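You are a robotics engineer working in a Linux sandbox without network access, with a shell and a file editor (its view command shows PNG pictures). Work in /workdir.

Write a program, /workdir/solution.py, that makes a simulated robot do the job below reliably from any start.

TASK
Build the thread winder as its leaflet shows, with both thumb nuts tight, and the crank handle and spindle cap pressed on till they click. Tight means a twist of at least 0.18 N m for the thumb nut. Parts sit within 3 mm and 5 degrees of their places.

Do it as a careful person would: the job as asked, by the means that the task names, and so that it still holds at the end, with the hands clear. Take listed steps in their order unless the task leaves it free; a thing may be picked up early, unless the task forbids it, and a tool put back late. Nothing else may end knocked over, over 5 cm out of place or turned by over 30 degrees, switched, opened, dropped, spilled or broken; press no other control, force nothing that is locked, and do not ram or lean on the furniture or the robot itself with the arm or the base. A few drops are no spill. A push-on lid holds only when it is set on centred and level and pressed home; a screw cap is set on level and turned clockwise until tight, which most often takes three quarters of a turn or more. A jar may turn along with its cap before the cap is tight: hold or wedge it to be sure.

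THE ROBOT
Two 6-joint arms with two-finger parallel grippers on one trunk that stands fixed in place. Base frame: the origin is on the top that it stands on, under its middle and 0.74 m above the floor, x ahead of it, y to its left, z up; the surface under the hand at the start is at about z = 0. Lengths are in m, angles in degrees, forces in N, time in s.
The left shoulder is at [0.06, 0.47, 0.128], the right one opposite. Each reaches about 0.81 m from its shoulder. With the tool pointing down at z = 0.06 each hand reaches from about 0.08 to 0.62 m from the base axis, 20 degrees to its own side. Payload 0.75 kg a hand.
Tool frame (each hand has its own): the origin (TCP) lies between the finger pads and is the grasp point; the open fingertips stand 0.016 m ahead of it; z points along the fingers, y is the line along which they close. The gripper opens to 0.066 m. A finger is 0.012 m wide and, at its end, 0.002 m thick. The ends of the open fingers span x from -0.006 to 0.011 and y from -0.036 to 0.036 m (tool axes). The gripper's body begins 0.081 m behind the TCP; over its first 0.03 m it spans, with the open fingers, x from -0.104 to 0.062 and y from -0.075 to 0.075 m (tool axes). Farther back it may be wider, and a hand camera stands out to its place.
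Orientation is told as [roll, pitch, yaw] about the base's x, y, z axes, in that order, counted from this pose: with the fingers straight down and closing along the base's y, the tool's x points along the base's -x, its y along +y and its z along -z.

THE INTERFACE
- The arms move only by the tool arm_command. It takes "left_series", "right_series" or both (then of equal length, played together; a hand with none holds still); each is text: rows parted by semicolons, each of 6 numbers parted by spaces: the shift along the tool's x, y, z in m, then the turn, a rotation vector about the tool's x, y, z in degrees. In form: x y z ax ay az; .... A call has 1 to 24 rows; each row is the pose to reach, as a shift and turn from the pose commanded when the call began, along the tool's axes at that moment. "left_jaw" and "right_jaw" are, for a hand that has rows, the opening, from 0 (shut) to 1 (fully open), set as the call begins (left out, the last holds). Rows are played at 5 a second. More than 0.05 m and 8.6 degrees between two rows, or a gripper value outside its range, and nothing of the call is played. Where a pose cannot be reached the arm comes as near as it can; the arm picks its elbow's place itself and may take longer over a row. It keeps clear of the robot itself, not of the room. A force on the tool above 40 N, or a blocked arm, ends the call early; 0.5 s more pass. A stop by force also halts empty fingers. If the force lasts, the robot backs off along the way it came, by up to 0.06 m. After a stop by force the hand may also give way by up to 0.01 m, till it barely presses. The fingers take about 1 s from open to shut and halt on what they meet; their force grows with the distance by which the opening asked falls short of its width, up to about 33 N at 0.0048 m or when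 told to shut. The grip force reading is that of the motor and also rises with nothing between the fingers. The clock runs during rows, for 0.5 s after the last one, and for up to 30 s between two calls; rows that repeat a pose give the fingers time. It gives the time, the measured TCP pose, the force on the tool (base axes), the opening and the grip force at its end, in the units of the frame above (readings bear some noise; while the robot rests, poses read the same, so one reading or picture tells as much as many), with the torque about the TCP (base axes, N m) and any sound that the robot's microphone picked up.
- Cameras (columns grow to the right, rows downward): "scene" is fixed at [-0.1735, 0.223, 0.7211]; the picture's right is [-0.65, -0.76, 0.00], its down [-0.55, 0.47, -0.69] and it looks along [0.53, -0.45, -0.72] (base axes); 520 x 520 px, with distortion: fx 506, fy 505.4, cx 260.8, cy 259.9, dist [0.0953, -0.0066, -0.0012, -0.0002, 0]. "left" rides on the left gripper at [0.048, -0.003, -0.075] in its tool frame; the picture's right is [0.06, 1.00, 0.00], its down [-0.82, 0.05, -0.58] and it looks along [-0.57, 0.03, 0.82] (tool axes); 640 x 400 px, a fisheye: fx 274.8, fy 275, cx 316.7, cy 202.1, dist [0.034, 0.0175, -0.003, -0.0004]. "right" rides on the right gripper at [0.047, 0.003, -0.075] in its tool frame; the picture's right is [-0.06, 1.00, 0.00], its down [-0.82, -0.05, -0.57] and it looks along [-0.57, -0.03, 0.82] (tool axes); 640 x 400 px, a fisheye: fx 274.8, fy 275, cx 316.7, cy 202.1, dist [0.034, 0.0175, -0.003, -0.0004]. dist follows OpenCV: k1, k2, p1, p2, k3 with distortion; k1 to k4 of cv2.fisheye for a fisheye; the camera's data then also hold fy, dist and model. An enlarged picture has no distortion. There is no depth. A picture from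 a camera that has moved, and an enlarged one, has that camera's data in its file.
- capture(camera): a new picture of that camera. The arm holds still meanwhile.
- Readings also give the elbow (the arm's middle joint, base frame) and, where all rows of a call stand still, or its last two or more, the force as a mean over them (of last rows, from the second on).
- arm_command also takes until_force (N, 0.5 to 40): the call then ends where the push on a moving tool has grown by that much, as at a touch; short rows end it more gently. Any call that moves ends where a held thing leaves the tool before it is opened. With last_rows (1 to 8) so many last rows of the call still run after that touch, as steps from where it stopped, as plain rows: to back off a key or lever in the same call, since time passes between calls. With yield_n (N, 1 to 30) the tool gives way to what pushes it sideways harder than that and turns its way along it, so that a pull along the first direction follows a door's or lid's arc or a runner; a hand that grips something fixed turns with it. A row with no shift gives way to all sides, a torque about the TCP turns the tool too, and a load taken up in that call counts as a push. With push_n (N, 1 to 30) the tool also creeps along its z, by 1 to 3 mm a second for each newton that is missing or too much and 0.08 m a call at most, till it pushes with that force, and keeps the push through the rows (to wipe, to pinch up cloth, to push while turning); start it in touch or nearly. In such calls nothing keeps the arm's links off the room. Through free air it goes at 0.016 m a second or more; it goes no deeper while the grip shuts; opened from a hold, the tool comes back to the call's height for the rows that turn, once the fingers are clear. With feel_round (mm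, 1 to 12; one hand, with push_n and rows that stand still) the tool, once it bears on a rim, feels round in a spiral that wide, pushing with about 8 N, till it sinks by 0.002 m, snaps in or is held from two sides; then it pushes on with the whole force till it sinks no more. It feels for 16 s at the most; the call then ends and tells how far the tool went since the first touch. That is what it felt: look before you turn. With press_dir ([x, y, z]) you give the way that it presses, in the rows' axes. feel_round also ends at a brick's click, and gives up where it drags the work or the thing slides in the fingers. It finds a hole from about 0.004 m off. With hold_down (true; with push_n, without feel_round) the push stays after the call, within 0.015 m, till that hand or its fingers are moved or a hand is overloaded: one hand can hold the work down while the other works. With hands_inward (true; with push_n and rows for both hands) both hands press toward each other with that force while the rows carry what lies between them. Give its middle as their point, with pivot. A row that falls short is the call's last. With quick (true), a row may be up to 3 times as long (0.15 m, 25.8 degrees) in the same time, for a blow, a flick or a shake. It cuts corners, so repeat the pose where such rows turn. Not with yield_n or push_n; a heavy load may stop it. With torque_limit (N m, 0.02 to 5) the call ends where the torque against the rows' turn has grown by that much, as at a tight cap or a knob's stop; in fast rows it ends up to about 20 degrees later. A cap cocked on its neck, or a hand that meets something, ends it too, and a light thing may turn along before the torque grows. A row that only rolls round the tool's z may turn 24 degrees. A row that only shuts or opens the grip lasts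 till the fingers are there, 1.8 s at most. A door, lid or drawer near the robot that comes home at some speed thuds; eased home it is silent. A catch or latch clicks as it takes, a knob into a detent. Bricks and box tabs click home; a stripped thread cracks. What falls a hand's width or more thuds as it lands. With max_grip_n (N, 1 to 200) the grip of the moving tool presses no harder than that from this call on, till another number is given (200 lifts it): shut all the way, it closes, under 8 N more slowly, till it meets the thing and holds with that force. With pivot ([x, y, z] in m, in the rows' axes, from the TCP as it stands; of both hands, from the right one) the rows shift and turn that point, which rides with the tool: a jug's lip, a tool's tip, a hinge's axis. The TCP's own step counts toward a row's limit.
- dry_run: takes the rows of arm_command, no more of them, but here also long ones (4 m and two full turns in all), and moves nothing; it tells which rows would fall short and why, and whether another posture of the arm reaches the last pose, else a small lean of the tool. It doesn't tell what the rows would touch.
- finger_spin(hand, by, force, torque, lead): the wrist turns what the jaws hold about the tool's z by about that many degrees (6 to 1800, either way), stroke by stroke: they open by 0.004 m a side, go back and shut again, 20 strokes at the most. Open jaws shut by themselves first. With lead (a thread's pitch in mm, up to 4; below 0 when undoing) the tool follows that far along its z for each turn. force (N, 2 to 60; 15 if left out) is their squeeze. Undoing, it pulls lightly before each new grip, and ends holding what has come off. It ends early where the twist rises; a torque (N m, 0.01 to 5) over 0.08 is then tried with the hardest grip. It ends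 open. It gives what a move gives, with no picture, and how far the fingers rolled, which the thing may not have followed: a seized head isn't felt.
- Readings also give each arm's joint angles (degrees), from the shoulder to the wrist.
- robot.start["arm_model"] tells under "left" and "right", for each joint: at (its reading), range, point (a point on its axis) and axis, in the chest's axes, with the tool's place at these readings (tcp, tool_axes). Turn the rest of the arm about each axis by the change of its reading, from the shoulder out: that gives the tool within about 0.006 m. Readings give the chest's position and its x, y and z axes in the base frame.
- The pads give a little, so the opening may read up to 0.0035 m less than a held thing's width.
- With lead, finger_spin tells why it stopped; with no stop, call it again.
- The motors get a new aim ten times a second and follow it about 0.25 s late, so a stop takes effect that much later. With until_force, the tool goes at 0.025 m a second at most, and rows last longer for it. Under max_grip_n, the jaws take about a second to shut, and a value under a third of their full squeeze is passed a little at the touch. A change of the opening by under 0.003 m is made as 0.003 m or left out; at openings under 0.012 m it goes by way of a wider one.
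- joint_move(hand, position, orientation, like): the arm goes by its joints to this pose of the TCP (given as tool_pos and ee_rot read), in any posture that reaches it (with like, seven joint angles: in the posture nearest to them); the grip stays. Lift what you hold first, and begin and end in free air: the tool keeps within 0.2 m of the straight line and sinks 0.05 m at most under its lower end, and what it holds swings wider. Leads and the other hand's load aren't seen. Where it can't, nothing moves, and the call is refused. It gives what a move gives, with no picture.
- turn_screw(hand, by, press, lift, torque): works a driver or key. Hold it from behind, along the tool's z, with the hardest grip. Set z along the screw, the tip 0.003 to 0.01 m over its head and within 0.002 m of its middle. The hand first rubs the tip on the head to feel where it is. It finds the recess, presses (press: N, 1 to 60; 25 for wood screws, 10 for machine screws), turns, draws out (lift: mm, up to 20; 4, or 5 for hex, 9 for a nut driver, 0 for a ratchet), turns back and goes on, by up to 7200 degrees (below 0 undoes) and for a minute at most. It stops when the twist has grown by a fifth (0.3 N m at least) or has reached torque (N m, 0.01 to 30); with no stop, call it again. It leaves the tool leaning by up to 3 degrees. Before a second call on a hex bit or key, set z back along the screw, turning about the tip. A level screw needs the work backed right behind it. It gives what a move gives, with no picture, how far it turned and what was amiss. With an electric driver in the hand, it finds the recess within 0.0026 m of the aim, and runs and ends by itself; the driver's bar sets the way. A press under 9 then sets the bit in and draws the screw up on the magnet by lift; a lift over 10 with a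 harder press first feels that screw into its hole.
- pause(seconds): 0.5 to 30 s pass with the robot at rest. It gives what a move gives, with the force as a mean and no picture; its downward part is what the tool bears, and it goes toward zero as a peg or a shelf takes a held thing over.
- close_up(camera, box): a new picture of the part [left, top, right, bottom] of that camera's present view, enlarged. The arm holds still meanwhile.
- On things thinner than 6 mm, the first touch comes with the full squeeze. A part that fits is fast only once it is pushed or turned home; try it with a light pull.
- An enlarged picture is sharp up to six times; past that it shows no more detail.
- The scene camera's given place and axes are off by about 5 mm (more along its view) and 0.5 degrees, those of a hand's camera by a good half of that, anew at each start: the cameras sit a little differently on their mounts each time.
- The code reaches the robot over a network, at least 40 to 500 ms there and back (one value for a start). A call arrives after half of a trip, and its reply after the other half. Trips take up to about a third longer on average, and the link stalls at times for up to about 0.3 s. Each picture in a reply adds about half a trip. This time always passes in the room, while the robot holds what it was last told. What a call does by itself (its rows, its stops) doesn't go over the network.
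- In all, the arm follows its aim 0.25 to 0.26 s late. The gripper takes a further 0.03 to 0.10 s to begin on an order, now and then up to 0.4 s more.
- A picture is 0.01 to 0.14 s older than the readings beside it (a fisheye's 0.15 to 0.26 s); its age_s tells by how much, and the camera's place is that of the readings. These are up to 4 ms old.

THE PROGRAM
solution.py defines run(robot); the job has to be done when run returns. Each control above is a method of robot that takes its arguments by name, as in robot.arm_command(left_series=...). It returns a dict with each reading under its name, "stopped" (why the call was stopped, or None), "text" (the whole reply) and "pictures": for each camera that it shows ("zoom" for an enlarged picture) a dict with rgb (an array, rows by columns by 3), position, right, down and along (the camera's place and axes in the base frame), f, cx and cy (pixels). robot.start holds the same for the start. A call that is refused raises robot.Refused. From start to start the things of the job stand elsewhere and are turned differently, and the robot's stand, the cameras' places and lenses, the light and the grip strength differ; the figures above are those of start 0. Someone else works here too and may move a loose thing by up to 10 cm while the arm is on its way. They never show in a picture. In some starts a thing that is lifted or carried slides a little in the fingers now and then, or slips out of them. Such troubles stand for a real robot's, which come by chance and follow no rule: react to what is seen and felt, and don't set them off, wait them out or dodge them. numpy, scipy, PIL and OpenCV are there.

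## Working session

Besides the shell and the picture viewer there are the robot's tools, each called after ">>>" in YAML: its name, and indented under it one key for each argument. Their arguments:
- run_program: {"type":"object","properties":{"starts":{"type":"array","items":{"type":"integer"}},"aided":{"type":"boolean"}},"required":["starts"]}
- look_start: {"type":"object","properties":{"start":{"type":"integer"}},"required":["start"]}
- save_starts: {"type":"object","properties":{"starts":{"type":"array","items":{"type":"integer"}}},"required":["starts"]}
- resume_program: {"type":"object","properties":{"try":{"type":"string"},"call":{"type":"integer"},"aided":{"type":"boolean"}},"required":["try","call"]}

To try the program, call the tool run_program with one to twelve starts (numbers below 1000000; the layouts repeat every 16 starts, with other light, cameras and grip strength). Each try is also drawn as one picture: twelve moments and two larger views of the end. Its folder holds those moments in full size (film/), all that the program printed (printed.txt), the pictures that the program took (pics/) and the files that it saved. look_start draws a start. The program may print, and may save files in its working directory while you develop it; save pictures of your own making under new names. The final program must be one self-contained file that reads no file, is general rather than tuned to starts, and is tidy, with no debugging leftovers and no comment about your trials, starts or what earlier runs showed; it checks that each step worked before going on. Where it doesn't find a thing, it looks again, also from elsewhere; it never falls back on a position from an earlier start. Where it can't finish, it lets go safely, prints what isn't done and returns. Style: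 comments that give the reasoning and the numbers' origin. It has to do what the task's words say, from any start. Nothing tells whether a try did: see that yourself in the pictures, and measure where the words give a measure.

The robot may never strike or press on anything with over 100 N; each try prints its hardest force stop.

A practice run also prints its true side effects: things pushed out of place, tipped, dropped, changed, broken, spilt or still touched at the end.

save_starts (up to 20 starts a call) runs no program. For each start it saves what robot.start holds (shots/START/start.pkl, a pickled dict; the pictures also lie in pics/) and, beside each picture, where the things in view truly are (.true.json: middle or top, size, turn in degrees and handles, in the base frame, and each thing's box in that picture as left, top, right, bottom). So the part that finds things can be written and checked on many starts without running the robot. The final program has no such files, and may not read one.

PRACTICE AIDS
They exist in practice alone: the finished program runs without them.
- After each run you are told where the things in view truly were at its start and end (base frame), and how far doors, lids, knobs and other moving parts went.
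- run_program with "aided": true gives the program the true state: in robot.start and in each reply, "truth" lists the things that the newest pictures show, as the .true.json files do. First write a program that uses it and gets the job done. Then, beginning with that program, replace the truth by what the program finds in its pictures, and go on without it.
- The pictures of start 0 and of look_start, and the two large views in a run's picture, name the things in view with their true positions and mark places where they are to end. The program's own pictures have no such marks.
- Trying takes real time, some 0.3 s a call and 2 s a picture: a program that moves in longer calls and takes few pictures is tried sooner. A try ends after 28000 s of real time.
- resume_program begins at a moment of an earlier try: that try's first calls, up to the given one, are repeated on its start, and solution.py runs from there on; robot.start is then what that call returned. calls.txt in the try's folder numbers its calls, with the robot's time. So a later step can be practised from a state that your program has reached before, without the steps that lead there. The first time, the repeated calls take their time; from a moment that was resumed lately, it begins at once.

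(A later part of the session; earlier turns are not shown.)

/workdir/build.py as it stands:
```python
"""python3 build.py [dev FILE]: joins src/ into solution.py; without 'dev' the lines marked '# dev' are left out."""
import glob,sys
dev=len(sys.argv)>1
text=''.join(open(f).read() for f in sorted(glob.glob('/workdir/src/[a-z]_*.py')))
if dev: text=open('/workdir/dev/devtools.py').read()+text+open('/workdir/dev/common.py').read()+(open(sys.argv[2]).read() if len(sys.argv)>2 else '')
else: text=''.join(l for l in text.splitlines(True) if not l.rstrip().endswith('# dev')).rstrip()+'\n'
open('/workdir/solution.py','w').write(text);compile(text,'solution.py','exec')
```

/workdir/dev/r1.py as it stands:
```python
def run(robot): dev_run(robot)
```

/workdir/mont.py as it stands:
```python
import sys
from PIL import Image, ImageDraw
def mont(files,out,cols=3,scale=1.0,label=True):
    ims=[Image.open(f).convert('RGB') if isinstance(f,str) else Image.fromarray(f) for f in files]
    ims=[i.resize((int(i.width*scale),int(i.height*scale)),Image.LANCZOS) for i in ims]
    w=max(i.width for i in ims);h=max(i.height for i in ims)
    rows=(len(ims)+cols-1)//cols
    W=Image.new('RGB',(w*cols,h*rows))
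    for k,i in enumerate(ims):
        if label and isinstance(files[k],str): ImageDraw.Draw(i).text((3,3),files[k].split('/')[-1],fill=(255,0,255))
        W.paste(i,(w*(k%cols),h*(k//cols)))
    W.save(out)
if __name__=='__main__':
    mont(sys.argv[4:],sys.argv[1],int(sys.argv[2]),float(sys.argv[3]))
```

>>> run_program:
  starts: [200,201,202,203,204,205,206,207,208,209,210,211]

```text
start 200: the program ran to its end; ended at 1741 s after 1094 calls; force stops 0; side effects: none; picture: runs/060_start200/film.png
truly, at the start (base frame, m): winder base middle [0.238, -0.214, 0.033], turned -70.0 degrees; large red gear middle [0.139, 0.012, 0.026], turned -92.0 degrees; white gear middle [0.302, 0.047, 0.006], turned -60.0 degrees; green spindle gear middle [0.49, 0.042, 0.05], turned -93.0 degrees; bridge plate middle [0.394, -0.193, 0.014], turned -92.0 degrees; spacer sleeve middle [0.395, 0.042, 0.009], turned -117.0 degrees; spacer sleeve middle [0.376, -0.026, 0.009], turned -126.0 degrees; empty yellow core middle [0.37, -0.469, 0.031], turned -71.0 degrees; thread guide middle [0.345, -0.418, 0.036], turned -119.0 degrees; tension disc middle [0.39, -0.357, 0.005], turned -76.0 degrees; tension disc middle [0.457, -0.347, 0.005], turned -89.0 degrees; teal thread spool middle [0.429, -0.468, 0.046], turned -61.0 degrees; thumb nut middle [0.46, -0.132, 0.007], turned 84.0 degrees; thumb nut middle [0.456, -0.232, 0.007], turned 79.0 degrees; crank handle middle [0.211, -0.46, 0.019], turned -52.0 degrees; spindle cap middle [0.388, -0.402, 0.008], turned 85.0 degrees
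truly, at the end (base frame, m): winder base middle [0.238, -0.214, 0.033], turned -70.0 degrees; large red gear middle [0.209, -0.136, 0.044], turned -1.0 degrees; white gear middle [0.23, -0.193, 0.024], turned 167.0 degrees; green spindle gear middle [0.245, -0.232, 0.068], turned -54.0 degrees; bridge plate middle [0.224, -0.176, 0.037], turned -70.0 degrees; spacer sleeve middle [0.258, -0.268, 0.024], turned -67.0 degrees; spacer sleeve middle [0.19, -0.085, 0.024], turned -75.0 degrees; empty yellow core middle [0.245, -0.232, 0.076], turned 175.0 degrees; thread guide middle [0.23, -0.313, 0.052], turned 112.0 degrees; tension disc middle [0.25, -0.35, 0.021], turned -99.0 degrees; tension disc middle [0.25, -0.35, 0.03], turned 112.0 degrees; teal thread spool middle [0.309, -0.319, 0.062], turned -26.0 degrees; thumb nut middle [0.258, -0.268, 0.047], turned -122.0 degrees; thumb nut middle [0.19, -0.085, 0.047], turned -53.0 degrees; crank handle middle [0.203, -0.119, 0.078], turned -71.0 degrees; spindle cap middle [0.245, -0.232, 0.116], turned 105.0 degrees

start 201: the program ran to its end; ended at 1795 s after 1035 calls; force stops 0; side effects: none; picture: runs/060_start201/film.png
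truly, at the start (base frame, m): winder base middle [0.25, -0.213, 0.033], turned -91.0 degrees; large red gear middle [0.217, 0.026, 0.026], turned -108.0 degrees; white gear middle [0.322, 0.019, 0.006], turned -67.0 degrees; green spindle gear middle [0.396, 0.057, 0.05], turned -92.0 degrees; bridge plate middle [0.37, -0.182, 0.014], turned -83.0 degrees; spacer sleeve middle [0.462, -0.019, 0.009], turned -73.0 degrees; spacer sleeve middle [0.459, -0.085, 0.009], turned -85.0 degrees; empty yellow core middle [0.332, -0.475, 0.031], turned -56.0 degrees; thread guide middle [0.352, -0.334, 0.036], turned -81.0 degrees; tension disc middle [0.437, -0.279, 0.005], turned -95.0 degrees; tension disc middle [0.39, -0.448, 0.005], turned -79.0 degrees; teal thread spool middle [0.397, -0.392, 0.046], turned -83.0 degrees; thumb nut middle [0.439, -0.137, 0.007], turned 110.0 degrees; thumb nut middle [0.452, -0.201, 0.007], turned 71.0 degrees; crank handle middle [0.234, -0.471, 0.019], turned -79.0 degrees; spindle cap middle [0.281, -0.5, 0.008], turned 96.0 degrees
truly, at the end (base frame, m): winder base middle [0.25, -0.213, 0.033], turned -91.0 degrees; large red gear middle [0.251, -0.13, 0.044], turned -118.0 degrees; white gear middle [0.25, -0.191, 0.024], turned 148.0 degrees; green spindle gear middle [0.25, -0.233, 0.068], turned -104.0 degrees; bridge plate middle [0.251, -0.174, 0.037], turned -91.0 degrees; spacer sleeve middle [0.25, -0.271, 0.024], turned -59.0 degrees; spacer sleeve middle [0.252, -0.076, 0.024], turned -171.0 degrees; empty yellow core middle [0.251, -0.233, 0.076], turned -12.0 degrees; thread guide middle [0.208, -0.303, 0.052], turned 89.0 degrees; tension disc middle [0.213, -0.345, 0.03], turned 174.0 degrees; tension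 disc middle [0.214, -0.345, 0.021], turned 162.0 degrees; teal thread spool middle [0.279, -0.338, 0.062], turned -69.0 degrees; thumb nut middle [0.252, -0.076, 0.047], turned -65.0 degrees; thumb nut middle [0.25, -0.271, 0.047], turned -44.0 degrees; crank handle middle [0.252, -0.112, 0.078], turned -91.0 degrees; spindle cap middle [0.25, -0.233, 0.116], turned 171.0 degrees
core: no core is to be seen
core: the core is not where it should be

start 202: the program ran to its end; ended at 1786 s after 1037 calls; force stops 0; side effects: none; picture: runs/060_start202/film.png
truly, at the start (base frame, m): winder base middle [0.267, -0.218, 0.033], turned -83.0 degrees; large red gear middle [0.107, -0.067, 0.026], turned -71.0 degrees; white gear middle [0.369, 0.011, 0.006], turned -101.0 degrees; green spindle gear middle [0.44, 0.088, 0.05], turned -115.0 degrees; bridge plate middle [0.396, -0.193, 0.014], turned -90.0 degrees; spacer sleeve middle [0.441, 0.035, 0.009], turned -100.0 degrees; spacer sleeve middle [0.463, -0.071, 0.009], turned -116.0 degrees; empty yellow core middle [0.303, -0.437, 0.031], turned -66.0 degrees; thread guide middle [0.374, -0.354, 0.036], turned -121.0 degrees; tension disc middle [0.457, -0.261, 0.005], turned -81.0 degrees; tension disc middle [0.441, -0.344, 0.005], turned -55.0 degrees; teal thread spool middle [0.406, -0.513, 0.046], turned -72.0 degrees; thumb nut middle [0.456, -0.133, 0.007], turned 87.0 degrees; thumb nut middle [0.458, -0.192, 0.007], turned 98.0 degrees; crank handle middle [0.201, -0.462, 0.019], turned -123.0 degrees; spindle cap middle [0.259, -0.496, 0.008], turned 102.0 degrees
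truly, at the end (base frame, m): winder base middle [0.266, -0.218, 0.033], turned -82.0 degrees; large red gear middle [0.255, -0.136, 0.044], turned -30.0 degrees; white gear middle [0.263, -0.195, 0.024], turned 109.0 degrees; green spindle gear middle [0.269, -0.237, 0.068], turned -127.0 degrees; bridge plate middle [0.26, -0.178, 0.037], turned -82.0 degrees; spacer sleeve middle [0.248, -0.082, 0.024], turned 149.0 degrees; spacer sleeve middle [0.274, -0.275, 0.024], turned -31.0 degrees; empty yellow core middle [0.269, -0.237, 0.076], turned -26.0 degrees; thread guide middle [0.237, -0.313, 0.052], turned 98.0 degrees; tension disc middle [0.249, -0.353, 0.03], turned 122.0 degrees; tension disc middle [0.249, -0.353, 0.021], turned 119.0 degrees; teal thread spool middle [0.313, -0.337, 0.062], turned -48.0 degrees; thumb nut middle [0.248, -0.082, 0.047], turned -162.0 degrees; thumb nut middle [0.274, -0.275, 0.047], turned -64.0 degrees; crank handle middle [0.253, -0.117, 0.078], turned -84.0 degrees; spindle cap middle [0.269, -0.237, 0.116], turned 156.0 degrees
red gear: the red gear is not where it should be

start 203: the program ran to its end; ended at 1663 s after 1037 calls; force stops 0; side effects: none; picture: runs/060_start203/film.png
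truly, at the start (base frame, m): winder base middle [0.224, -0.249, 0.033], turned -94.0 degrees; large red gear middle [0.162, -0.01, 0.026], turned -79.0 degrees; white gear middle [0.342, 0.007, 0.006], turned -105.0 degrees; green spindle gear middle [0.454, 0.081, 0.05], turned -82.0 degrees; bridge plate middle [0.366, -0.232, 0.014], turned -94.0 degrees; spacer sleeve middle [0.462, 0.006, 0.009], turned -56.0 degrees; spacer sleeve middle [0.414, -0.066, 0.009], turned -125.0 degrees; empty yellow core middle [0.258, -0.446, 0.031], turned -85.0 degrees; thread guide middle [0.424, -0.389, 0.036], turned -68.0 degrees; tension disc middle [0.446, -0.234, 0.005], turned -105.0 degrees; tension disc middle [0.353, -0.421, 0.005], turned -83.0 degrees; teal thread spool middle [0.334, -0.514, 0.046], turned -81.0 degrees; thumb nut middle [0.332, -0.07, 0.007], turned 98.0 degrees; thumb nut middle [0.429, -0.164, 0.007], turned 98.0 degrees; crank handle middle [0.207, -0.478, 0.019], turned -103.0 degrees; spindle cap middle [0.196, -0.541, 0.008], turned 61.0 degrees
truly, at the end (base frame, m): winder base middle [0.224, -0.249, 0.033], turned -94.0 degrees; large red gear middle [0.23, -0.166, 0.044], turned -132.0 degrees; white gear middle [0.225, -0.226, 0.024], turned 97.0 degrees; green spindle gear middle [0.223, -0.269, 0.068], turned -79.0 degrees; bridge plate middle [0.227, -0.209, 0.037], turned -94.0 degrees; spacer sleeve middle [0.22, -0.306, 0.024], turned -33.0 degrees; empty yellow core middle [0.223, -0.268, 0.076], turned -28.0 degrees; thread guide middle [0.176, -0.335, 0.052], turned 84.0 degrees; tension disc middle [0.179, -0.378, 0.03], turned 160.0 degrees; tension disc middle [0.179, -0.378, 0.021], turned -73.0 degrees; teal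 thread spool middle [0.245, -0.374, 0.062], turned -41.0 degrees; thumb nut middle [0.233, -0.112, 0.047], turned -44.0 degrees; thumb nut middle [0.22, -0.306, 0.047], turned -35.0 degrees; crank handle middle [0.23, -0.148, 0.078], turned -92.0 degrees; spindle cap middle [0.223, -0.269, 0.116], turned 167.0 degrees; loom base middle [0.27, 0.43, 0.024], turned -90.0 degrees
thumb nut: the thumb nut is not where it should be

start 204: the program ran to its end; ended at 1716 s after 1008 calls; force stops 0; side effects: none; picture: runs/060_start204/film.png
truly, at the start (base frame, m): winder base middle [0.266, -0.23, 0.033], turned -94.0 degrees; large red gear middle [0.241, -0.007, 0.026], turned -88.0 degrees; white gear middle [0.389, -0.048, 0.006], turned -110.0 degrees; green spindle gear middle [0.49, 0.038, 0.05], turned -101.0 degrees; bridge plate middle [0.378, -0.206, 0.014], turned -90.0 degrees; spacer sleeve middle [0.427, 0.041, 0.009], turned -68.0 degrees; spacer sleeve middle [0.379, 0.023, 0.009], turned -102.0 degrees; empty yellow core middle [0.267, -0.426, 0.031], turned -62.0 degrees; thread guide middle [0.409, -0.416, 0.036], turned -82.0 degrees; tension disc middle [0.456, -0.273, 0.005], turned -86.0 degrees; tension disc middle [0.454, -0.409, 0.005], turned -111.0 degrees; teal thread spool middle [0.368, -0.529, 0.046], turned -53.0 degrees; thumb nut middle [0.44, -0.152, 0.007], turned 74.0 degrees; thumb nut middle [0.46, -0.214, 0.007], turned 92.0 degrees; crank handle middle [0.21, -0.443, 0.019], turned -111.0 degrees; spindle cap middle [0.32, -0.458, 0.008], turned 103.0 degrees
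truly, at the end (base frame, m): winder base middle [0.266, -0.23, 0.033], turned -94.0 degrees; large red gear middle [0.271, -0.147, 0.044], turned -86.0 degrees; white gear middle [0.268, -0.208, 0.024], turned 97.0 degrees; green spindle gear middle [0.264, -0.25, 0.068], turned -107.0 degrees; bridge plate middle [0.268, -0.19, 0.037], turned -94.0 degrees; spacer sleeve middle [0.262, -0.287, 0.024], turned -61.0 degrees; spacer sleeve middle [0.275, -0.094, 0.024], turned 75.0 degrees; empty yellow core middle [0.264, -0.249, 0.076], turned -21.0 degrees; thread guide middle [0.218, -0.317, 0.052], turned 85.0 degrees; tension disc middle [0.222, -0.359, 0.03], turned 106.0 degrees; tension disc middle [0.222, -0.359, 0.021], turned 66.0 degrees; teal thread spool middle [0.288, -0.356, 0.062], turned -11.0 degrees; thumb nut middle [0.275, -0.093, 0.047], turned -77.0 degrees; thumb nut middle [0.262, -0.288, 0.047], turned -16.0 degrees; crank handle middle [0.273, -0.129, 0.078], turned -95.0 degrees; spindle cap middle [0.264, -0.25, 0.116], turned 130.0 degrees
red gear: the red gear is not where it should be

start 205: the program ran to its end; ended at 1620 s after 936 calls; force stops 0; side effects: none; picture: runs/060_start205/film.png
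truly, at the start (base frame, m): winder base middle [0.238, -0.231, 0.033], turned -71.0 degrees; large red gear middle [0.166, 0.026, 0.026], turned -108.0 degrees; white gear middle [0.36, -0.019, 0.006], turned -83.0 degrees; green spindle gear middle [0.474, 0.069, 0.05], turned -108.0 degrees; bridge plate middle [0.39, -0.185, 0.014], turned -90.0 degrees; spacer sleeve middle [0.356, 0.064, 0.009], turned -107.0 degrees; spacer sleeve middle [0.417, -0.026, 0.009], turned -87.0 degrees; empty yellow core middle [0.282, -0.432, 0.031], turned -65.0 degrees; thread guide middle [0.458, -0.405, 0.036], turned -102.0 degrees; tension disc middle [0.456, -0.28, 0.005], turned -91.0 degrees; tension disc middle [0.343, -0.469, 0.005], turned -123.0 degrees; teal thread spool middle [0.419, -0.482, 0.046], turned -94.0 degrees; thumb nut middle [0.462, -0.157, 0.007], turned 85.0 degrees; thumb nut middle [0.408, -0.326, 0.007], turned 73.0 degrees; crank handle middle [0.203, -0.469, 0.019], turned -88.0 degrees; spindle cap middle [0.377, -0.415, 0.008], turned 77.0 degrees
truly, at the end (base frame, m): winder base middle [0.238, -0.231, 0.033], turned -71.0 degrees; large red gear middle [0.211, -0.153, 0.044], turned -49.0 degrees; white gear middle [0.231, -0.21, 0.024], turned -150.0 degrees; green spindle gear middle [0.244, -0.25, 0.068], turned -87.0 degrees; bridge plate middle [0.225, -0.194, 0.037], turned -71.0 degrees; spacer sleeve middle [0.194, -0.101, 0.024], turned 151.0 degrees; spacer sleeve middle [0.256, -0.286, 0.024], turned -24.0 degrees; empty yellow core middle [0.245, -0.25, 0.076], turned -32.0 degrees; thread guide middle [0.227, -0.33, 0.052], turned 110.0 degrees; tension disc middle [0.246, -0.368, 0.03], turned 107.0 degrees; tension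 disc middle [0.246, -0.368, 0.021], turned -149.0 degrees; teal thread spool middle [0.306, -0.339, 0.062], turned -61.0 degrees; thumb nut middle [0.256, -0.286, 0.047], turned -43.0 degrees; thumb nut middle [0.194, -0.102, 0.047], turned 124.0 degrees; crank handle middle [0.205, -0.135, 0.078], turned -72.0 degrees; spindle cap middle [0.244, -0.25, 0.116], turned 95.0 degrees

start 206: the program ran to its end; ended at 1890 s after 1026 calls; force stops 0; side effects: none; picture: runs/060_start206/film.png
truly, at the start (base frame, m): winder base middle [0.223, -0.222, 0.033], turned -103.0 degrees; large red gear middle [0.141, 0.027, 0.026], turned -102.0 degrees; white gear middle [0.291, 0.028, 0.006], turned -59.0 degrees; green spindle gear middle [0.426, 0.08, 0.05], turned -72.0 degrees; bridge plate middle [0.381, -0.194, 0.014], turned -81.0 degrees; spacer sleeve middle [0.391, 0.011, 0.009], turned -83.0 degrees; spacer sleeve middle [0.454, -0.058, 0.009], turned -92.0 degrees; empty yellow core middle [0.258, -0.429, 0.031], turned -71.0 degrees; thread guide middle [0.379, -0.451, 0.036], turned -114.0 degrees; tension disc middle [0.455, -0.293, 0.005], turned -94.0 degrees; tension disc middle [0.459, -0.244, 0.005], turned -93.0 degrees; teal thread spool middle [0.371, -0.363, 0.046], turned -81.0 degrees; thumb nut middle [0.456, -0.139, 0.007], turned 99.0 degrees; thumb nut middle [0.452, -0.192, 0.007], turned 85.0 degrees; crank handle middle [0.183, -0.458, 0.019], turned -95.0 degrees; spindle cap middle [0.278, -0.532, 0.008], turned 88.0 degrees
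truly, at the end (base frame, m): winder base middle [0.223, -0.222, 0.033], turned -103.0 degrees; large red gear middle [0.242, -0.141, 0.044], turned -66.0 degrees; white gear middle [0.228, -0.2, 0.024], turned 133.0 degrees; green spindle gear middle [0.219, -0.241, 0.068], turned -59.0 degrees; bridge plate middle [0.232, -0.183, 0.037], turned -103.0 degrees; spacer sleeve middle [0.254, -0.088, 0.024], turned 83.0 degrees; spacer sleeve middle [0.209, -0.278, 0.024], turned -107.0 degrees; empty yellow core middle [0.219, -0.241, 0.076], turned -39.0 degrees; thread guide middle [0.162, -0.3, 0.052], turned -102.0 degrees; tension disc middle [0.158, -0.342, 0.021], turned 148.0 degrees; tension disc middle [0.158, -0.342, 0.03], turned 107.0 degrees; teal thread spool middle [0.224, -0.349, 0.062], turned -65.0 degrees; thumb nut middle [0.21, -0.278, 0.047], turned -28.0 degrees; thumb nut middle [0.254, -0.088, 0.047], turned -115.0 degrees; crank handle middle [0.246, -0.123, 0.078], turned -103.0 degrees; spindle cap middle [0.219, -0.241, 0.116], turned 164.0 degrees
tension disc: the fingers missed the tension disc

start 207: the program ran to its end; ended at 1584 s after 974 calls; force stops 0; side effects: none; picture: runs/060_start207/film.png
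truly, at the start (base frame, m): winder base middle [0.22, -0.22, 0.033], turned -108.0 degrees; large red gear middle [0.243, 0.033, 0.026], turned -104.0 degrees; white gear middle [0.39, -0.025, 0.006], turned -99.0 degrees; green spindle gear middle [0.407, 0.046, 0.05], turned -103.0 degrees; bridge plate middle [0.376, -0.251, 0.014], turned -85.0 degrees; spacer sleeve middle [0.473, 0.024, 0.009], turned -89.0 degrees; spacer sleeve middle [0.454, -0.077, 0.009], turned -91.0 degrees; empty yellow core middle [0.233, -0.422, 0.031], turned -68.0 degrees; thread guide middle [0.354, -0.437, 0.036], turned -98.0 degrees; tension disc middle [0.454, -0.264, 0.005], turned -79.0 degrees; tension disc middle [0.455, -0.315, 0.005], turned -86.0 degrees; teal thread spool middle [0.411, -0.421, 0.046], turned -95.0 degrees; thumb nut middle [0.382, -0.095, 0.007], turned 115.0 degrees; thumb nut middle [0.44, -0.123, 0.007], turned 108.0 degrees; crank handle middle [0.204, -0.497, 0.019], turned -76.0 degrees; spindle cap middle [0.33, -0.489, 0.008], turned 66.0 degrees
truly, at the end (base frame, m): winder base middle [0.22, -0.22, 0.033], turned -108.0 degrees; large red gear middle [0.245, -0.141, 0.044], turned -116.0 degrees; white gear middle [0.227, -0.198, 0.024], turned 106.0 degrees; green spindle gear middle [0.214, -0.238, 0.068], turned -93.0 degrees; bridge plate middle [0.232, -0.181, 0.037], turned -108.0 degrees; spacer sleeve middle [0.202, -0.275, 0.024], turned -92.0 degrees; spacer sleeve middle [0.262, -0.089, 0.024], turned -109.0 degrees; empty yellow core middle [0.214, -0.238, 0.076], turned -26.0 degrees; thread guide middle [0.152, -0.292, 0.052], turned -108.0 degrees; tension disc middle [0.145, -0.334, 0.021], turned 84.0 degrees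; tension disc middle [0.145, -0.334, 0.03], turned -133.0 degrees; teal thread spool middle [0.21, -0.346, 0.062], turned -68.0 degrees; thumb nut middle [0.262, -0.089, 0.047], turned 118.0 degrees; thumb nut middle [0.202, -0.274, 0.047], turned 57.0 degrees; crank handle middle [0.251, -0.123, 0.078], turned -110.0 degrees; spindle cap middle [0.214, -0.238, 0.116], turned -132.0 degrees

start 208: the program ran to its end; ended at 1920 s after 968 calls; force stops 0; side effects: none; picture: runs/060_start208/film.png
truly, at the start (base frame, m): winder base middle [0.246, -0.223, 0.033], turned -101.0 degrees; large red gear middle [0.157, 0.03, 0.026], turned -95.0 degrees; white gear middle [0.327, 0.009, 0.006], turned -65.0 degrees; green spindle gear middle [0.442, 0.055, 0.05], turned -77.0 degrees; bridge plate middle [0.389, -0.218, 0.014], turned -87.0 degrees; spacer sleeve middle [0.363, -0.074, 0.009], turned -73.0 degrees; spacer sleeve middle [0.388, 0.004, 0.009], turned -67.0 degrees; empty yellow core middle [0.266, -0.422, 0.031], turned -99.0 degrees; thread guide middle [0.365, -0.382, 0.036], turned -119.0 degrees; tension disc middle [0.454, -0.262, 0.005], turned -91.0 degrees; tension disc middle [0.375, -0.466, 0.005], turned -123.0 degrees; teal thread spool middle [0.453, -0.486, 0.046], turned -101.0 degrees; thumb nut middle [0.411, -0.051, 0.007], turned 81.0 degrees; thumb nut middle [0.452, -0.197, 0.007], turned 90.0 degrees; crank handle middle [0.218, -0.508, 0.019], turned -63.0 degrees; spindle cap middle [0.197, -0.446, 0.008], turned 109.0 degrees
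truly, at the end (base frame, m): winder base middle [0.246, -0.223, 0.033], turned -101.0 degrees; large red gear middle [0.263, -0.141, 0.044], turned -49.0 degrees; white gear middle [0.251, -0.2, 0.024], turned 135.0 degrees; green spindle gear middle [0.243, -0.242, 0.068], turned -86.0 degrees; bridge plate middle [0.254, -0.183, 0.037], turned -102.0 degrees; spacer sleeve middle [0.274, -0.088, 0.024], turned -56.0 degrees; spacer sleeve middle [0.235, -0.279, 0.024], turned -50.0 degrees; empty yellow core middle [0.243, -0.242, 0.076], turned -67.0 degrees; thread guide middle [0.188, -0.302, 0.052], turned 80.0 degrees; tension disc middle [0.185, -0.345, 0.03], turned 76.0 degrees; tension disc middle [0.185, -0.345, 0.021], turned 75.0 degrees; teal thread spool middle [0.252, -0.35, 0.062], turned -25.0 degrees; thumb nut middle [0.273, -0.088, 0.047], turned 33.0 degrees; thumb nut middle [0.235, -0.279, 0.047], turned -42.0 degrees; crank handle middle [0.267, -0.123, 0.078], turned -102.0 degrees; spindle cap middle [0.243, -0.242, 0.116], turned 126.0 degrees

start 209: the program ran to its end; ended at 1569 s after 985 calls; force stops 0; side effects: none; picture: runs/060_start209/film.png
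truly, at the start (base frame, m): winder base middle [0.232, -0.229, 0.033], turned -86.0 degrees; large red gear middle [0.237, 0.024, 0.026], turned -104.0 degrees; white gear middle [0.374, 0.034, 0.006], turned -97.0 degrees; green spindle gear middle [0.447, 0.041, 0.05], turned -57.0 degrees; bridge plate middle [0.355, -0.207, 0.014], turned -91.0 degrees; spacer sleeve middle [0.372, -0.061, 0.009], turned -96.0 degrees; spacer sleeve middle [0.453, -0.026, 0.009], turned -95.0 degrees; empty yellow core middle [0.388, -0.411, 0.031], turned -66.0 degrees; thread guide middle [0.329, -0.429, 0.036], turned -60.0 degrees; tension disc middle [0.393, -0.353, 0.005], turned -89.0 degrees; tension disc middle [0.439, -0.303, 0.005], turned -105.0 degrees; teal thread spool middle [0.34, -0.535, 0.046], turned -123.0 degrees; thumb nut middle [0.414, -0.104, 0.007], turned 96.0 degrees; thumb nut middle [0.456, -0.207, 0.007], turned 106.0 degrees; crank handle middle [0.115, -0.337, 0.019], turned -62.0 degrees; spindle cap middle [0.262, -0.494, 0.008], turned 117.0 degrees
truly, at the end (base frame, m): winder base middle [0.231, -0.23, 0.033], turned -86.0 degrees; large red gear middle [0.226, -0.147, 0.044], turned 178.0 degrees; white gear middle [0.23, -0.207, 0.024], turned 128.0 degrees; green spindle gear middle [0.233, -0.249, 0.068], turned -72.0 degrees; bridge plate middle [0.229, -0.189, 0.037], turned -86.0 degrees; spacer sleeve middle [0.222, -0.092, 0.024], turned -60.0 degrees; spacer sleeve middle [0.235, -0.287, 0.024], turned -75.0 degrees; empty yellow core middle [0.233, -0.249, 0.076], turned -15.0 degrees; thread guide middle [0.196, -0.322, 0.052], turned 95.0 degrees; tension disc middle [0.205, -0.364, 0.021], turned -128.0 degrees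; tension disc middle [0.205, -0.364, 0.03], turned 172.0 degrees; teal thread spool middle [0.27, -0.351, 0.062], turned -72.0 degrees; thumb nut middle [0.221, -0.093, 0.047], turned 33.0 degrees; thumb nut middle [0.235, -0.287, 0.047], turned -9.0 degrees; crank handle middle [0.224, -0.129, 0.078], turned -86.0 degrees; spindle cap middle [0.233, -0.249, 0.116], turned 167.0 degrees
red gear: the red gear is not where it should be

start 210: the program ran to its end; ended at 1639 s after 1046 calls; force stops 0; side effects: none; picture: runs/060_start210/film.png
truly, at the start (base frame, m): winder base middle [0.25, -0.224, 0.033], turned -82.0 degrees; large red gear middle [0.239, 0.011, 0.026], turned -89.0 degrees; white gear middle [0.361, 0.005, 0.006], turned -87.0 degrees; green spindle gear middle [0.431, 0.036, 0.05], turned -97.0 degrees; bridge plate middle [0.38, -0.154, 0.014], turned -91.0 degrees; spacer sleeve middle [0.442, -0.032, 0.009], turned -100.0 degrees; spacer sleeve middle [0.473, -0.086, 0.009], turned -97.0 degrees; empty yellow core middle [0.316, -0.421, 0.031], turned -110.0 degrees; thread guide middle [0.34, -0.495, 0.036], turned -82.0 degrees; tension disc middle [0.395, -0.373, 0.005], turned -95.0 degrees; tension disc middle [0.432, -0.313, 0.005], turned -97.0 degrees; teal thread spool middle [0.464, -0.412, 0.046], turned -82.0 degrees; thumb nut middle [0.468, -0.125, 0.007], turned 88.0 degrees; thumb nut middle [0.457, -0.194, 0.007], turned 104.0 degrees; crank handle middle [0.197, -0.502, 0.019], turned -86.0 degrees; spindle cap middle [0.263, -0.466, 0.008], turned 91.0 degrees
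truly, at the end (base frame, m): winder base middle [0.25, -0.224, 0.033], turned -82.0 degrees; large red gear middle [0.238, -0.143, 0.044], turned -105.0 degrees; white gear middle [0.247, -0.202, 0.024], turned 110.0 degrees; green spindle gear middle [0.253, -0.244, 0.068], turned -95.0 degrees; bridge plate middle [0.245, -0.184, 0.037], turned -82.0 degrees; spacer sleeve middle [0.23, -0.089, 0.024], turned 163.0 degrees; spacer sleeve middle [0.259, -0.281, 0.024], turned -89.0 degrees; empty yellow core middle [0.253, -0.244, 0.076], turned -71.0 degrees; thread guide middle [0.222, -0.319, 0.052], turned 100.0 degrees; tension disc middle [0.234, -0.36, 0.021], turned 137.0 degrees; tension disc middle [0.234, -0.36, 0.03], turned -179.0 degrees; teal thread spool middle [0.298, -0.342, 0.062], turned -14.0 degrees; thumb nut middle [0.259, -0.281, 0.047], turned 0.0 degrees; thumb nut middle [0.23, -0.089, 0.047], turned -57.0 degrees; crank handle middle [0.235, -0.124, 0.078], turned -81.0 degrees; spindle cap middle [0.253, -0.244, 0.116], turned 142.0 degrees

start 211: the program ran to its end; ended at 1575 s after 957 calls; force stops 0; side effects: none; picture: runs/060_start211/film.png
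truly, at the start (base frame, m): winder base middle [0.243, -0.222, 0.033], turned -79.0 degrees; large red gear middle [0.212, -0.001, 0.026], turned -92.0 degrees; white gear middle [0.326, 0.007, 0.006], turned -70.0 degrees; green spindle gear middle [0.463, 0.077, 0.05], turned -59.0 degrees; bridge plate middle [0.399, -0.163, 0.014], turned -88.0 degrees; spacer sleeve middle [0.443, 0.008, 0.009], turned -127.0 degrees; spacer sleeve middle [0.478, -0.071, 0.009], turned -88.0 degrees; empty yellow core middle [0.194, -0.469, 0.031], turned -70.0 degrees; thread guide middle [0.409, -0.462, 0.036], turned -76.0 degrees; tension disc middle [0.467, -0.251, 0.005], turned -77.0 degrees; tension disc middle [0.469, -0.402, 0.005], turned -98.0 degrees; teal thread spool middle [0.379, -0.342, 0.046], turned -54.0 degrees; thumb nut middle [0.464, -0.15, 0.007], turned 81.0 degrees; thumb nut middle [0.472, -0.197, 0.007], turned 87.0 degrees; crank handle middle [0.339, -0.505, 0.019], turned -125.0 degrees; spindle cap middle [0.314, -0.43, 0.008], turned 52.0 degrees
truly, at the end (base frame, m): winder base middle [0.244, -0.222, 0.033], turned -79.0 degrees; large red gear middle [0.228, -0.141, 0.044], turned -102.0 degrees; white gear middle [0.239, -0.2, 0.024], turned 157.0 degrees; green spindle gear middle [0.247, -0.241, 0.068], turned -66.0 degrees; bridge plate middle [0.236, -0.183, 0.037], turned -79.0 degrees; spacer sleeve middle [0.218, -0.087, 0.024], turned 138.0 degrees; spacer sleeve middle [0.254, -0.279, 0.024], turned -4.0 degrees; empty yellow core middle [0.248, -0.241, 0.076], turned -14.0 degrees; thread guide middle [0.219, -0.318, 0.052], turned -80.0 degrees; tension disc middle [0.233, -0.358, 0.021], turned -97.0 degrees; tension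 disc middle [0.233, -0.358, 0.03], turned -43.0 degrees; teal thread spool middle [0.297, -0.338, 0.062], turned -44.0 degrees; thumb nut middle [0.218, -0.087, 0.047], turned 29.0 degrees; thumb nut middle [0.254, -0.278, 0.047], turned -47.0 degrees; crank handle middle [0.225, -0.122, 0.078], turned -78.0 degrees; spindle cap middle [0.247, -0.241, 0.116], turned 138.0 degrees
```

```bash
cd /workdir; ls runs/060_start201/pics/*.png | xargs -n1 basename | head -30 | tr '\n' ' '; python3 mont.py /tmp/a.png 3 0.7 $(ls runs/060_start201/pics/*_zoom.png | sed -n '2,10p')
```

```text
000_left.png 000_right.png 000_scene.png 004_zoom.png 009_right.png 014_right.png 019_right.png 024_right.png 029_right.png 033_right.png 037_zoom.png 041_zoom.png 044_zoom.png 048_zoom.png 052_zoom.png 056_zoom.png 060_zoom.png 064_zoom.png 068_zoom.png 074_zoom.png 092_right.png 093_zoom.png 1001_zoom.png 1009_right.png 1010_zoom.png 1022_zoom.png 1026_right.png 1027_zoom.png 1033_zoom.png 1041_right.png xargs: basename: terminated by signal 13
```

View /tmp/a.png

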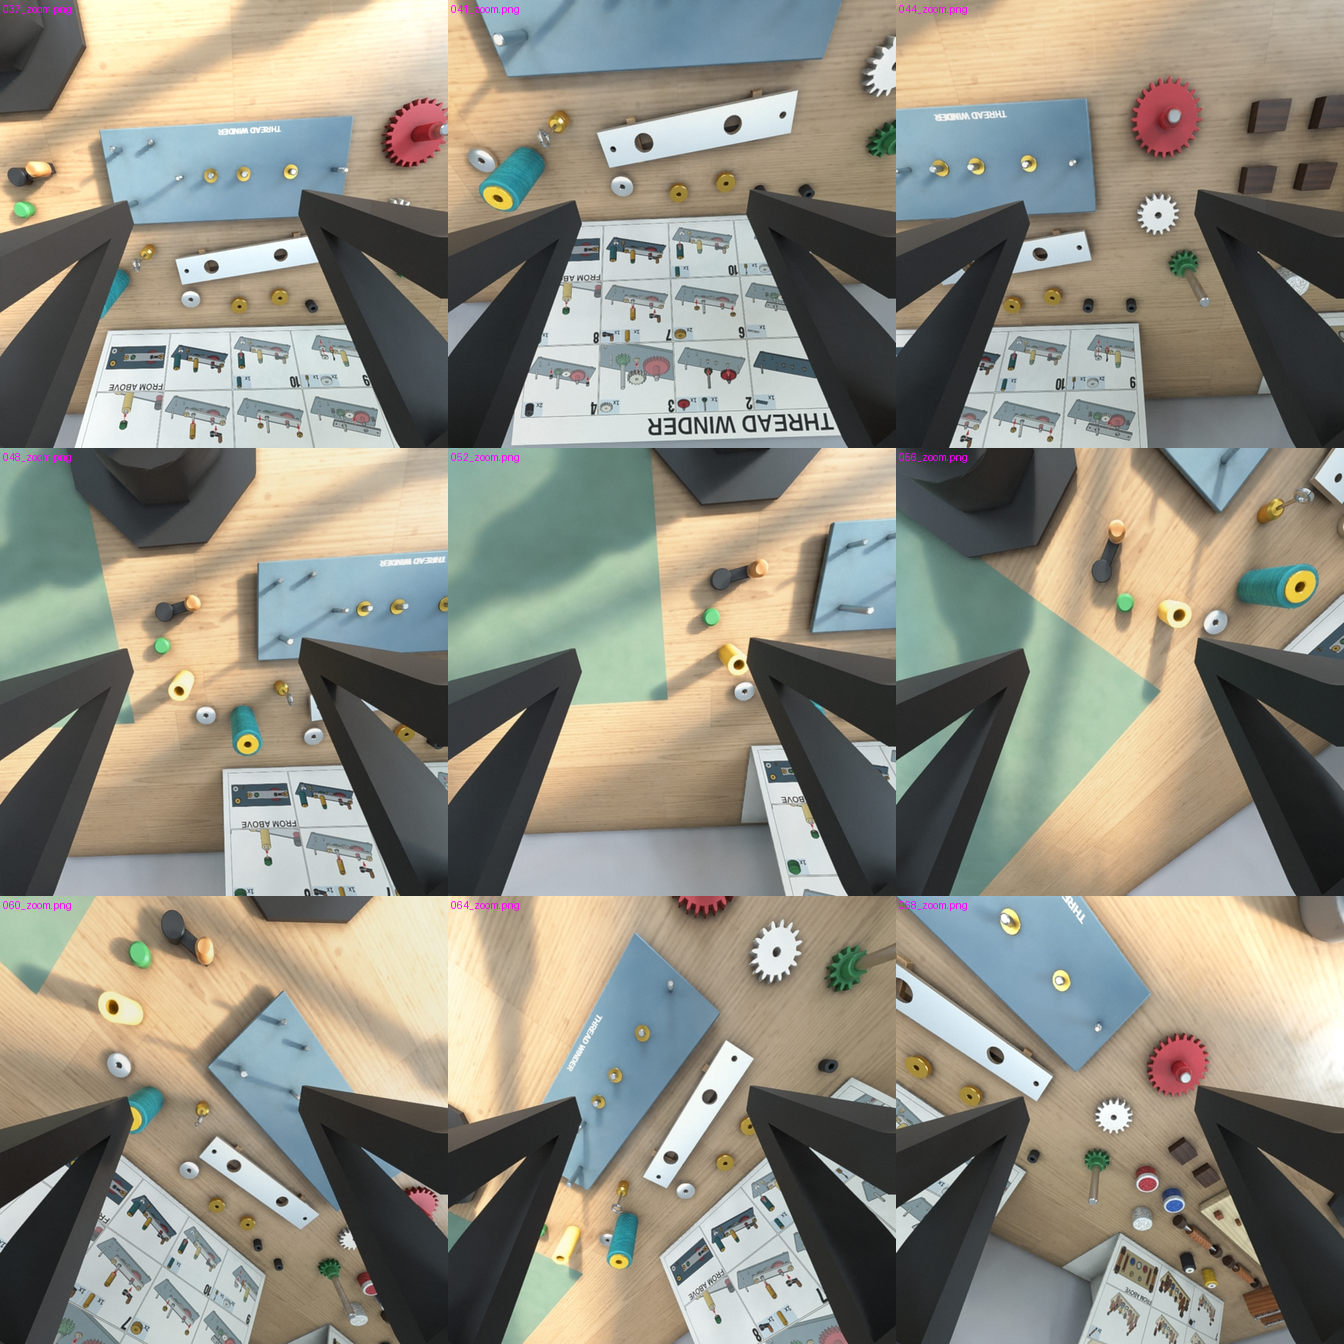

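```bash
cd /workdir && python3 build.py dev dev/r1.py
```

```text
(no output)
```

>>> run_program:
  starts: [201,206]
  aided: true

```text
start 201: the program ran to its end; ended at 1910 s after 1048 calls; force stops 0; side effects: none; picture: runs/061_start201/film.png
truly, at the start (base frame, m): winder base middle [0.25, -0.213, 0.033], turned -91.0 degrees; large red gear middle [0.217, 0.026, 0.026], turned -108.0 degrees; white gear middle [0.322, 0.019, 0.006], turned -67.0 degrees; green spindle gear middle [0.396, 0.057, 0.05], turned -92.0 degrees; bridge plate middle [0.37, -0.182, 0.014], turned -83.0 degrees; spacer sleeve middle [0.462, -0.019, 0.009], turned -73.0 degrees; spacer sleeve middle [0.459, -0.085, 0.009], turned -85.0 degrees; empty yellow core middle [0.332, -0.475, 0.031], turned -56.0 degrees; thread guide middle [0.352, -0.334, 0.036], turned -81.0 degrees; tension disc middle [0.437, -0.279, 0.005], turned -95.0 degrees; tension disc middle [0.39, -0.448, 0.005], turned -79.0 degrees; teal thread spool middle [0.397, -0.392, 0.046], turned -83.0 degrees; thumb nut middle [0.439, -0.137, 0.007], turned 110.0 degrees; thumb nut middle [0.452, -0.201, 0.007], turned 71.0 degrees; crank handle middle [0.234, -0.471, 0.019], turned -79.0 degrees; spindle cap middle [0.281, -0.5, 0.008], turned 96.0 degrees
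truly, at the end (base frame, m): winder base middle [0.251, -0.213, 0.033], turned -91.0 degrees; large red gear middle [0.252, -0.13, 0.044], turned -113.0 degrees; white gear middle [0.251, -0.19, 0.024], turned 146.0 degrees; green spindle gear middle [0.25, -0.233, 0.068], turned -105.0 degrees; bridge plate middle [0.252, -0.173, 0.037], turned -91.0 degrees; spacer sleeve middle [0.25, -0.271, 0.024], turned -59.0 degrees; spacer sleeve middle [0.252, -0.076, 0.024], turned -176.0 degrees; empty yellow core middle [0.251, -0.233, 0.076], turned -12.0 degrees; thread guide middle [0.208, -0.303, 0.052], turned 89.0 degrees; tension disc middle [0.214, -0.345, 0.03], turned 173.0 degrees; tension disc middle [0.214, -0.344, 0.021], turned 162.0 degrees; teal thread spool middle [0.28, -0.337, 0.062], turned -69.0 degrees; thumb nut middle [0.252, -0.076, 0.047], turned 48.0 degrees; thumb nut middle [0.25, -0.271, 0.047], turned 46.0 degrees; crank handle middle [0.252, -0.112, 0.078], turned -92.0 degrees; spindle cap middle [0.25, -0.233, 0.116], turned 171.0 degrees
thumb nut: the thumb nut is not where it should be
core: the core is not where it should be
core: the core is not where it should be
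core: the core is not where it should be
all in place

start 206: the program ran to its end; ended at 1780 s after 1008 calls; force stops 0; side effects: none; picture: runs/061_start206/film.png
truly, at the start (base frame, m): winder base middle [0.223, -0.222, 0.033], turned -103.0 degrees; large red gear middle [0.141, 0.027, 0.026], turned -102.0 degrees; white gear middle [0.291, 0.028, 0.006], turned -59.0 degrees; green spindle gear middle [0.426, 0.08, 0.05], turned -72.0 degrees; bridge plate middle [0.381, -0.194, 0.014], turned -81.0 degrees; spacer sleeve middle [0.391, 0.011, 0.009], turned -83.0 degrees; spacer sleeve middle [0.454, -0.058, 0.009], turned -92.0 degrees; empty yellow core middle [0.258, -0.429, 0.031], turned -71.0 degrees; thread guide middle [0.379, -0.451, 0.036], turned -114.0 degrees; tension disc middle [0.455, -0.293, 0.005], turned -94.0 degrees; tension disc middle [0.459, -0.244, 0.005], turned -93.0 degrees; teal thread spool middle [0.371, -0.363, 0.046], turned -81.0 degrees; thumb nut middle [0.456, -0.139, 0.007], turned 99.0 degrees; thumb nut middle [0.452, -0.192, 0.007], turned 85.0 degrees; crank handle middle [0.183, -0.458, 0.019], turned -95.0 degrees; spindle cap middle [0.278, -0.532, 0.008], turned 88.0 degrees
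truly, at the end (base frame, m): winder base middle [0.223, -0.222, 0.033], turned -103.0 degrees; large red gear middle [0.242, -0.141, 0.044], turned -66.0 degrees; white gear middle [0.228, -0.2, 0.024], turned 133.0 degrees; green spindle gear middle [0.219, -0.241, 0.068], turned -59.0 degrees; bridge plate middle [0.232, -0.183, 0.037], turned -103.0 degrees; spacer sleeve middle [0.254, -0.088, 0.024], turned 83.0 degrees; spacer sleeve middle [0.209, -0.278, 0.024], turned -33.0 degrees; empty yellow core middle [0.219, -0.24, 0.076], turned -24.0 degrees; thread guide middle [0.162, -0.3, 0.052], turned -103.0 degrees; tension disc middle [0.158, -0.342, 0.021], turned 163.0 degrees; tension disc middle [0.158, -0.342, 0.03], turned 103.0 degrees; teal thread spool middle [0.224, -0.349, 0.062], turned -65.0 degrees; thumb nut middle [0.21, -0.278, 0.047], turned -28.0 degrees; thumb nut middle [0.254, -0.088, 0.047], turned -111.0 degrees; crank handle middle [0.246, -0.123, 0.078], turned -104.0 degrees; spindle cap middle [0.218, -0.241, 0.116], turned 150.0 degrees
all in place
```

```bash
cd /workdir; grep -n "candidate core\|survey: missing\|TROUBLE\|fit core\|choose core\|snap .* core\|TRUE MOVE" runs/061_start201/log.txt | cut -c1-170 | sed 's/\[(.*//' 
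```

```text
27:    candidate core 0.79 0.34 n 410 [ 422.28 -206.04    0.13]
28:    candidate core 0.60 0.37 n 570 [ 413.18 -150.49    1.37]
29:    candidate core 0.42 0.09 n 267 [134.42 -33.52  -0.9 ]
30:    candidate core 0.42 0.09 n 192 [122.54 -66.69   0.35]
31:    candidate core 0.41 0.09 n 245 [ 109.03 -329.03    1.94]
45:  survey: missing ['core'] 
62:    candidate core 0.49 0.08 n 190 [99.12 85.79 -0.97]
63:    candidate core 0.47 0.09 n 197 [90.65 47.56 -0.22]
64:    candidate core 0.38 0.26 n 891 [ 422.33 -205.46   -0.22]
82:  survey: missing ['core'] 
83:    candidate core 0.81 0.58 n 186 [348.51 176.46  -0.23]
84:    candidate core 0.76 0.64 n 209 [350.13 112.74  -0.42]
85:    candidate core 0.63 0.34 n 796 [370.14  30.88  -1.82]
86:    candidate core 0.58 0.42 n 185 [363.9  207.78   0.06]
87:    candidate core 0.53 0.40 n 368 [411.05 172.52  -0.55]
88:    candidate core 0.47 0.28 n 891 [ 422.53 -205.5    -0.4 ]
89:    candidate core 0.44 0.23 n 194 [227.44 154.62  -1.18]
90:    candidate core 0.43 0.35 n 382 [281.73 153.47   0.76]
91:    candidate core 0.43 0.27 n 859 [435.91 -35.83  -1.21]
92:    candidate core 0.43 0.28 n 1135 [ 413.76 -150.31    0.49]
727:  TRUE MOVE thumb nut [ 452. -201.    7.] -> [ 443. -124.    7.] call 454
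731:  TROUBLE thumb nut the thumb nut is not where it should be call 456
756:    candidate core 0.49 0.09 n 200 [90.68 48.83 -0.65]
757:    candidate core 0.43 0.05 n 180 [96.25 87.78 -0.45]
768:  survey: missing ['core'] 
769:    candidate core 0.82 0.66 n 186 [348.38 176.27  -0.24]
770:    candidate core 0.77 0.65 n 211 [350.09 112.37  -0.24]
771:    candidate core 0.58 0.38 n 185 [364.2  207.27  -0.37]
772:    candidate core 0.56 0.27 n 1116 [ 416.74 -138.25   -0.83]
773:    candidate core 0.53 0.38 n 368 [410.71 174.11  -1.65]
774:    candidate core 0.43 0.31 n 194 [227.92 153.89  -0.42]
775:    candidate core 0.43 0.36 n 383 [281.51 152.66   0.93]
776:    candidate core 0.42 0.32 n 808 [ 412.26 -269.33   -1.08]
777:    candidate core 0.42 0.44 n 189 [334.13 148.18   0.35]
778:    candidate core 0.37 0.26 n 359 [281.76  96.3    0.36]
1071:  TRUE MOVE sleeve [ 250. -271.   28.] -> [ 250. -271.   24.] call 664
1125:  choose core score 0.6 grip,pitch,turn,end,src,dst [  0.   -38.   225.   285.    13.27  10.32] at [348.38 176.27  -0.24]
1130:    fit core 1 share 0.35 n 192 moved [ 2.2  11.3   4.65 -0.51  0.04 -0.  ] sd [0.51 0.61 0.48 0.44 0.41 0.  ]
1131:    fit core 4 share 0.47 n 193 moved [ 3.33 14.33  0.9   0.19  0.54 -0.  ] sd [0.46 0.57 0.46 0.42 0.39 0.  ]
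1132:    snap 59 core
1133:  TROUBLE core the core is not where it should be call 700
1159:    candidate core 0.43 0.14 n 321 [ 100.81 -192.2    -0.  ]
1160:    candidate core 0.39 0.59 n 932 [ 336.54 -475.46   -1.09]
1166:  survey: missing ['core'] 
1167:    candidate core 0.81 0.63 n 186 [348.31 176.69  -0.3 ]
1168:    candidate core 0.75 0.64 n 207 [350.06 112.9   -0.35]
1169:    candidate core 0.59 0.38 n 185 [364.26 207.62   0.35]
1170:    candidate core 0.50 0.41 n 349 [408.81 175.3   -0.51]
1171:    candidate core 0.42 0.33 n 383 [282.04 153.31   0.71]
1172:    candidate core 0.41 0.44 n 189 [332.86 149.79  -0.19]
1173:    candidate core 0.41 0.33 n 800 [ 412.32 -269.62   -0.66]
1174:    candidate core 0.38 0.22 n 194 [228.16 154.59  -1.02]
1175:    candidate core 0.36 0.27 n 369 [282.02  97.28  -0.31]
1176:    candidate core 0.35 0.28 n 369 [282.08 104.51  -0.89]
1177:  choose core score 10.1 grip,pitch,turn,end,src,dst [  0.     0.   150.     0.    13.96  10.28] at [ 254.89 -233.01   43.86]
1180:    fit core 1 share 0.21 n 151 moved [ 1.67 -6.8  -1.05  0.25  0.84  0.  ] sd [0.47 0.21 1.38 0.26 0.48 0.  ]
1181:    snap 61 core
1182:  TROUBLE core the core is not where it should be call 735
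1207:    candidate core 0.49 0.62 n 931 [ 336.1  -475.31   -0.17]
1208:    candidate core 0.42 0.09 n 194 [104.78  85.73  -0.93]
1209:    candidate core 0.42 0.11 n 194 [112.05 118.15  -0.29]
1215:  survey: missing ['core'] 
1216:    candidate core 0.81 0.61 n 186 [348.68 176.35  -0.52]
1217:    candidate core 0.78 0.61 n 208 [350.12 112.34  -0.6 ]
1218:    candidate core 0.55 0.32 n 185 [362.67 205.51  -1.28]
1219:    candidate core 0.52 0.32 n 367 [409.52 173.87  -0.99]
1220:    candidate core 0.48 0.24 n 194 [227.68 154.31  -0.88]
1221:    candidate core 0.43 0.37 n 382 [281.46 152.67   1.17]
1222:    candidate core 0.42 0.43 n 188 [333.15 148.32   0.32]
1223:    candidate core 0.42 0.30 n 792 [ 412.1  -268.83   -0.5 ]
1224:    candidate core 0.36 0.27 n 342 [281.66  95.5    0.46]
1225:    candidate core 0.35 0.27 n 353 [281.14 104.11   0.33]
1226:  choose core score 10.1 grip,pitch,turn,end,src,dst [  0.     0.   135.     0.    13.97  10.26] at [ 254.89 -233.01   43.86]
1229:    fit core 4 share 0.13 n 172 moved [12.75 -9.32  3.31  2.69 -1.38  0.  ] sd [0.34 0.39 0.78 0.38 0.36 0.  ]
1230:    snap 63 core
1231:  TROUBLE core the core is not where it should be call 769
1256:    candidate core 0.67 0.60 n 920 [ 336.27 -475.52   -0.2 ]
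1262:  survey: missing [] 
1263:  choose core score 10.1 grip,pitch,turn,end,src,dst [  0.     0.     0.   135.    13.99  10.32] at [ 336.27 -475.52   -0.2 ]
1266:    fit core 1 share 0.93 n 190 moved [-0.44 -0.43  0.13 -0.09  0.08  0.  ] sd [0.19 0.15 0.37 0.16 0.19 0.  ]
1267:    snap 65 core
1277:    fit core 1 share 0.86 n 184 moved [ 0.41 -0.07 -0.14 -0.12  0.01  0.  ] sd [0.15 0.13 0.17 0.14 0.14 0.  ]
1278:    snap 66 core
1323:    fit core 1 share 0.90 n 111 moved [-0.78  0.01  0.03  0.    1.11 -0.  ] sd [0.15 0.14 0.19 0.14 0.15 0.  ]
1324:    snap 69 core
1330:    fit core 1 share 0.83 n 145 moved [ 0.23 -0.09 -1.09 -0.38  0.05 -0.  ] sd [0.18 0.17 0.44 0.18 0.19 0.  ]
1331:    snap 71 core
```

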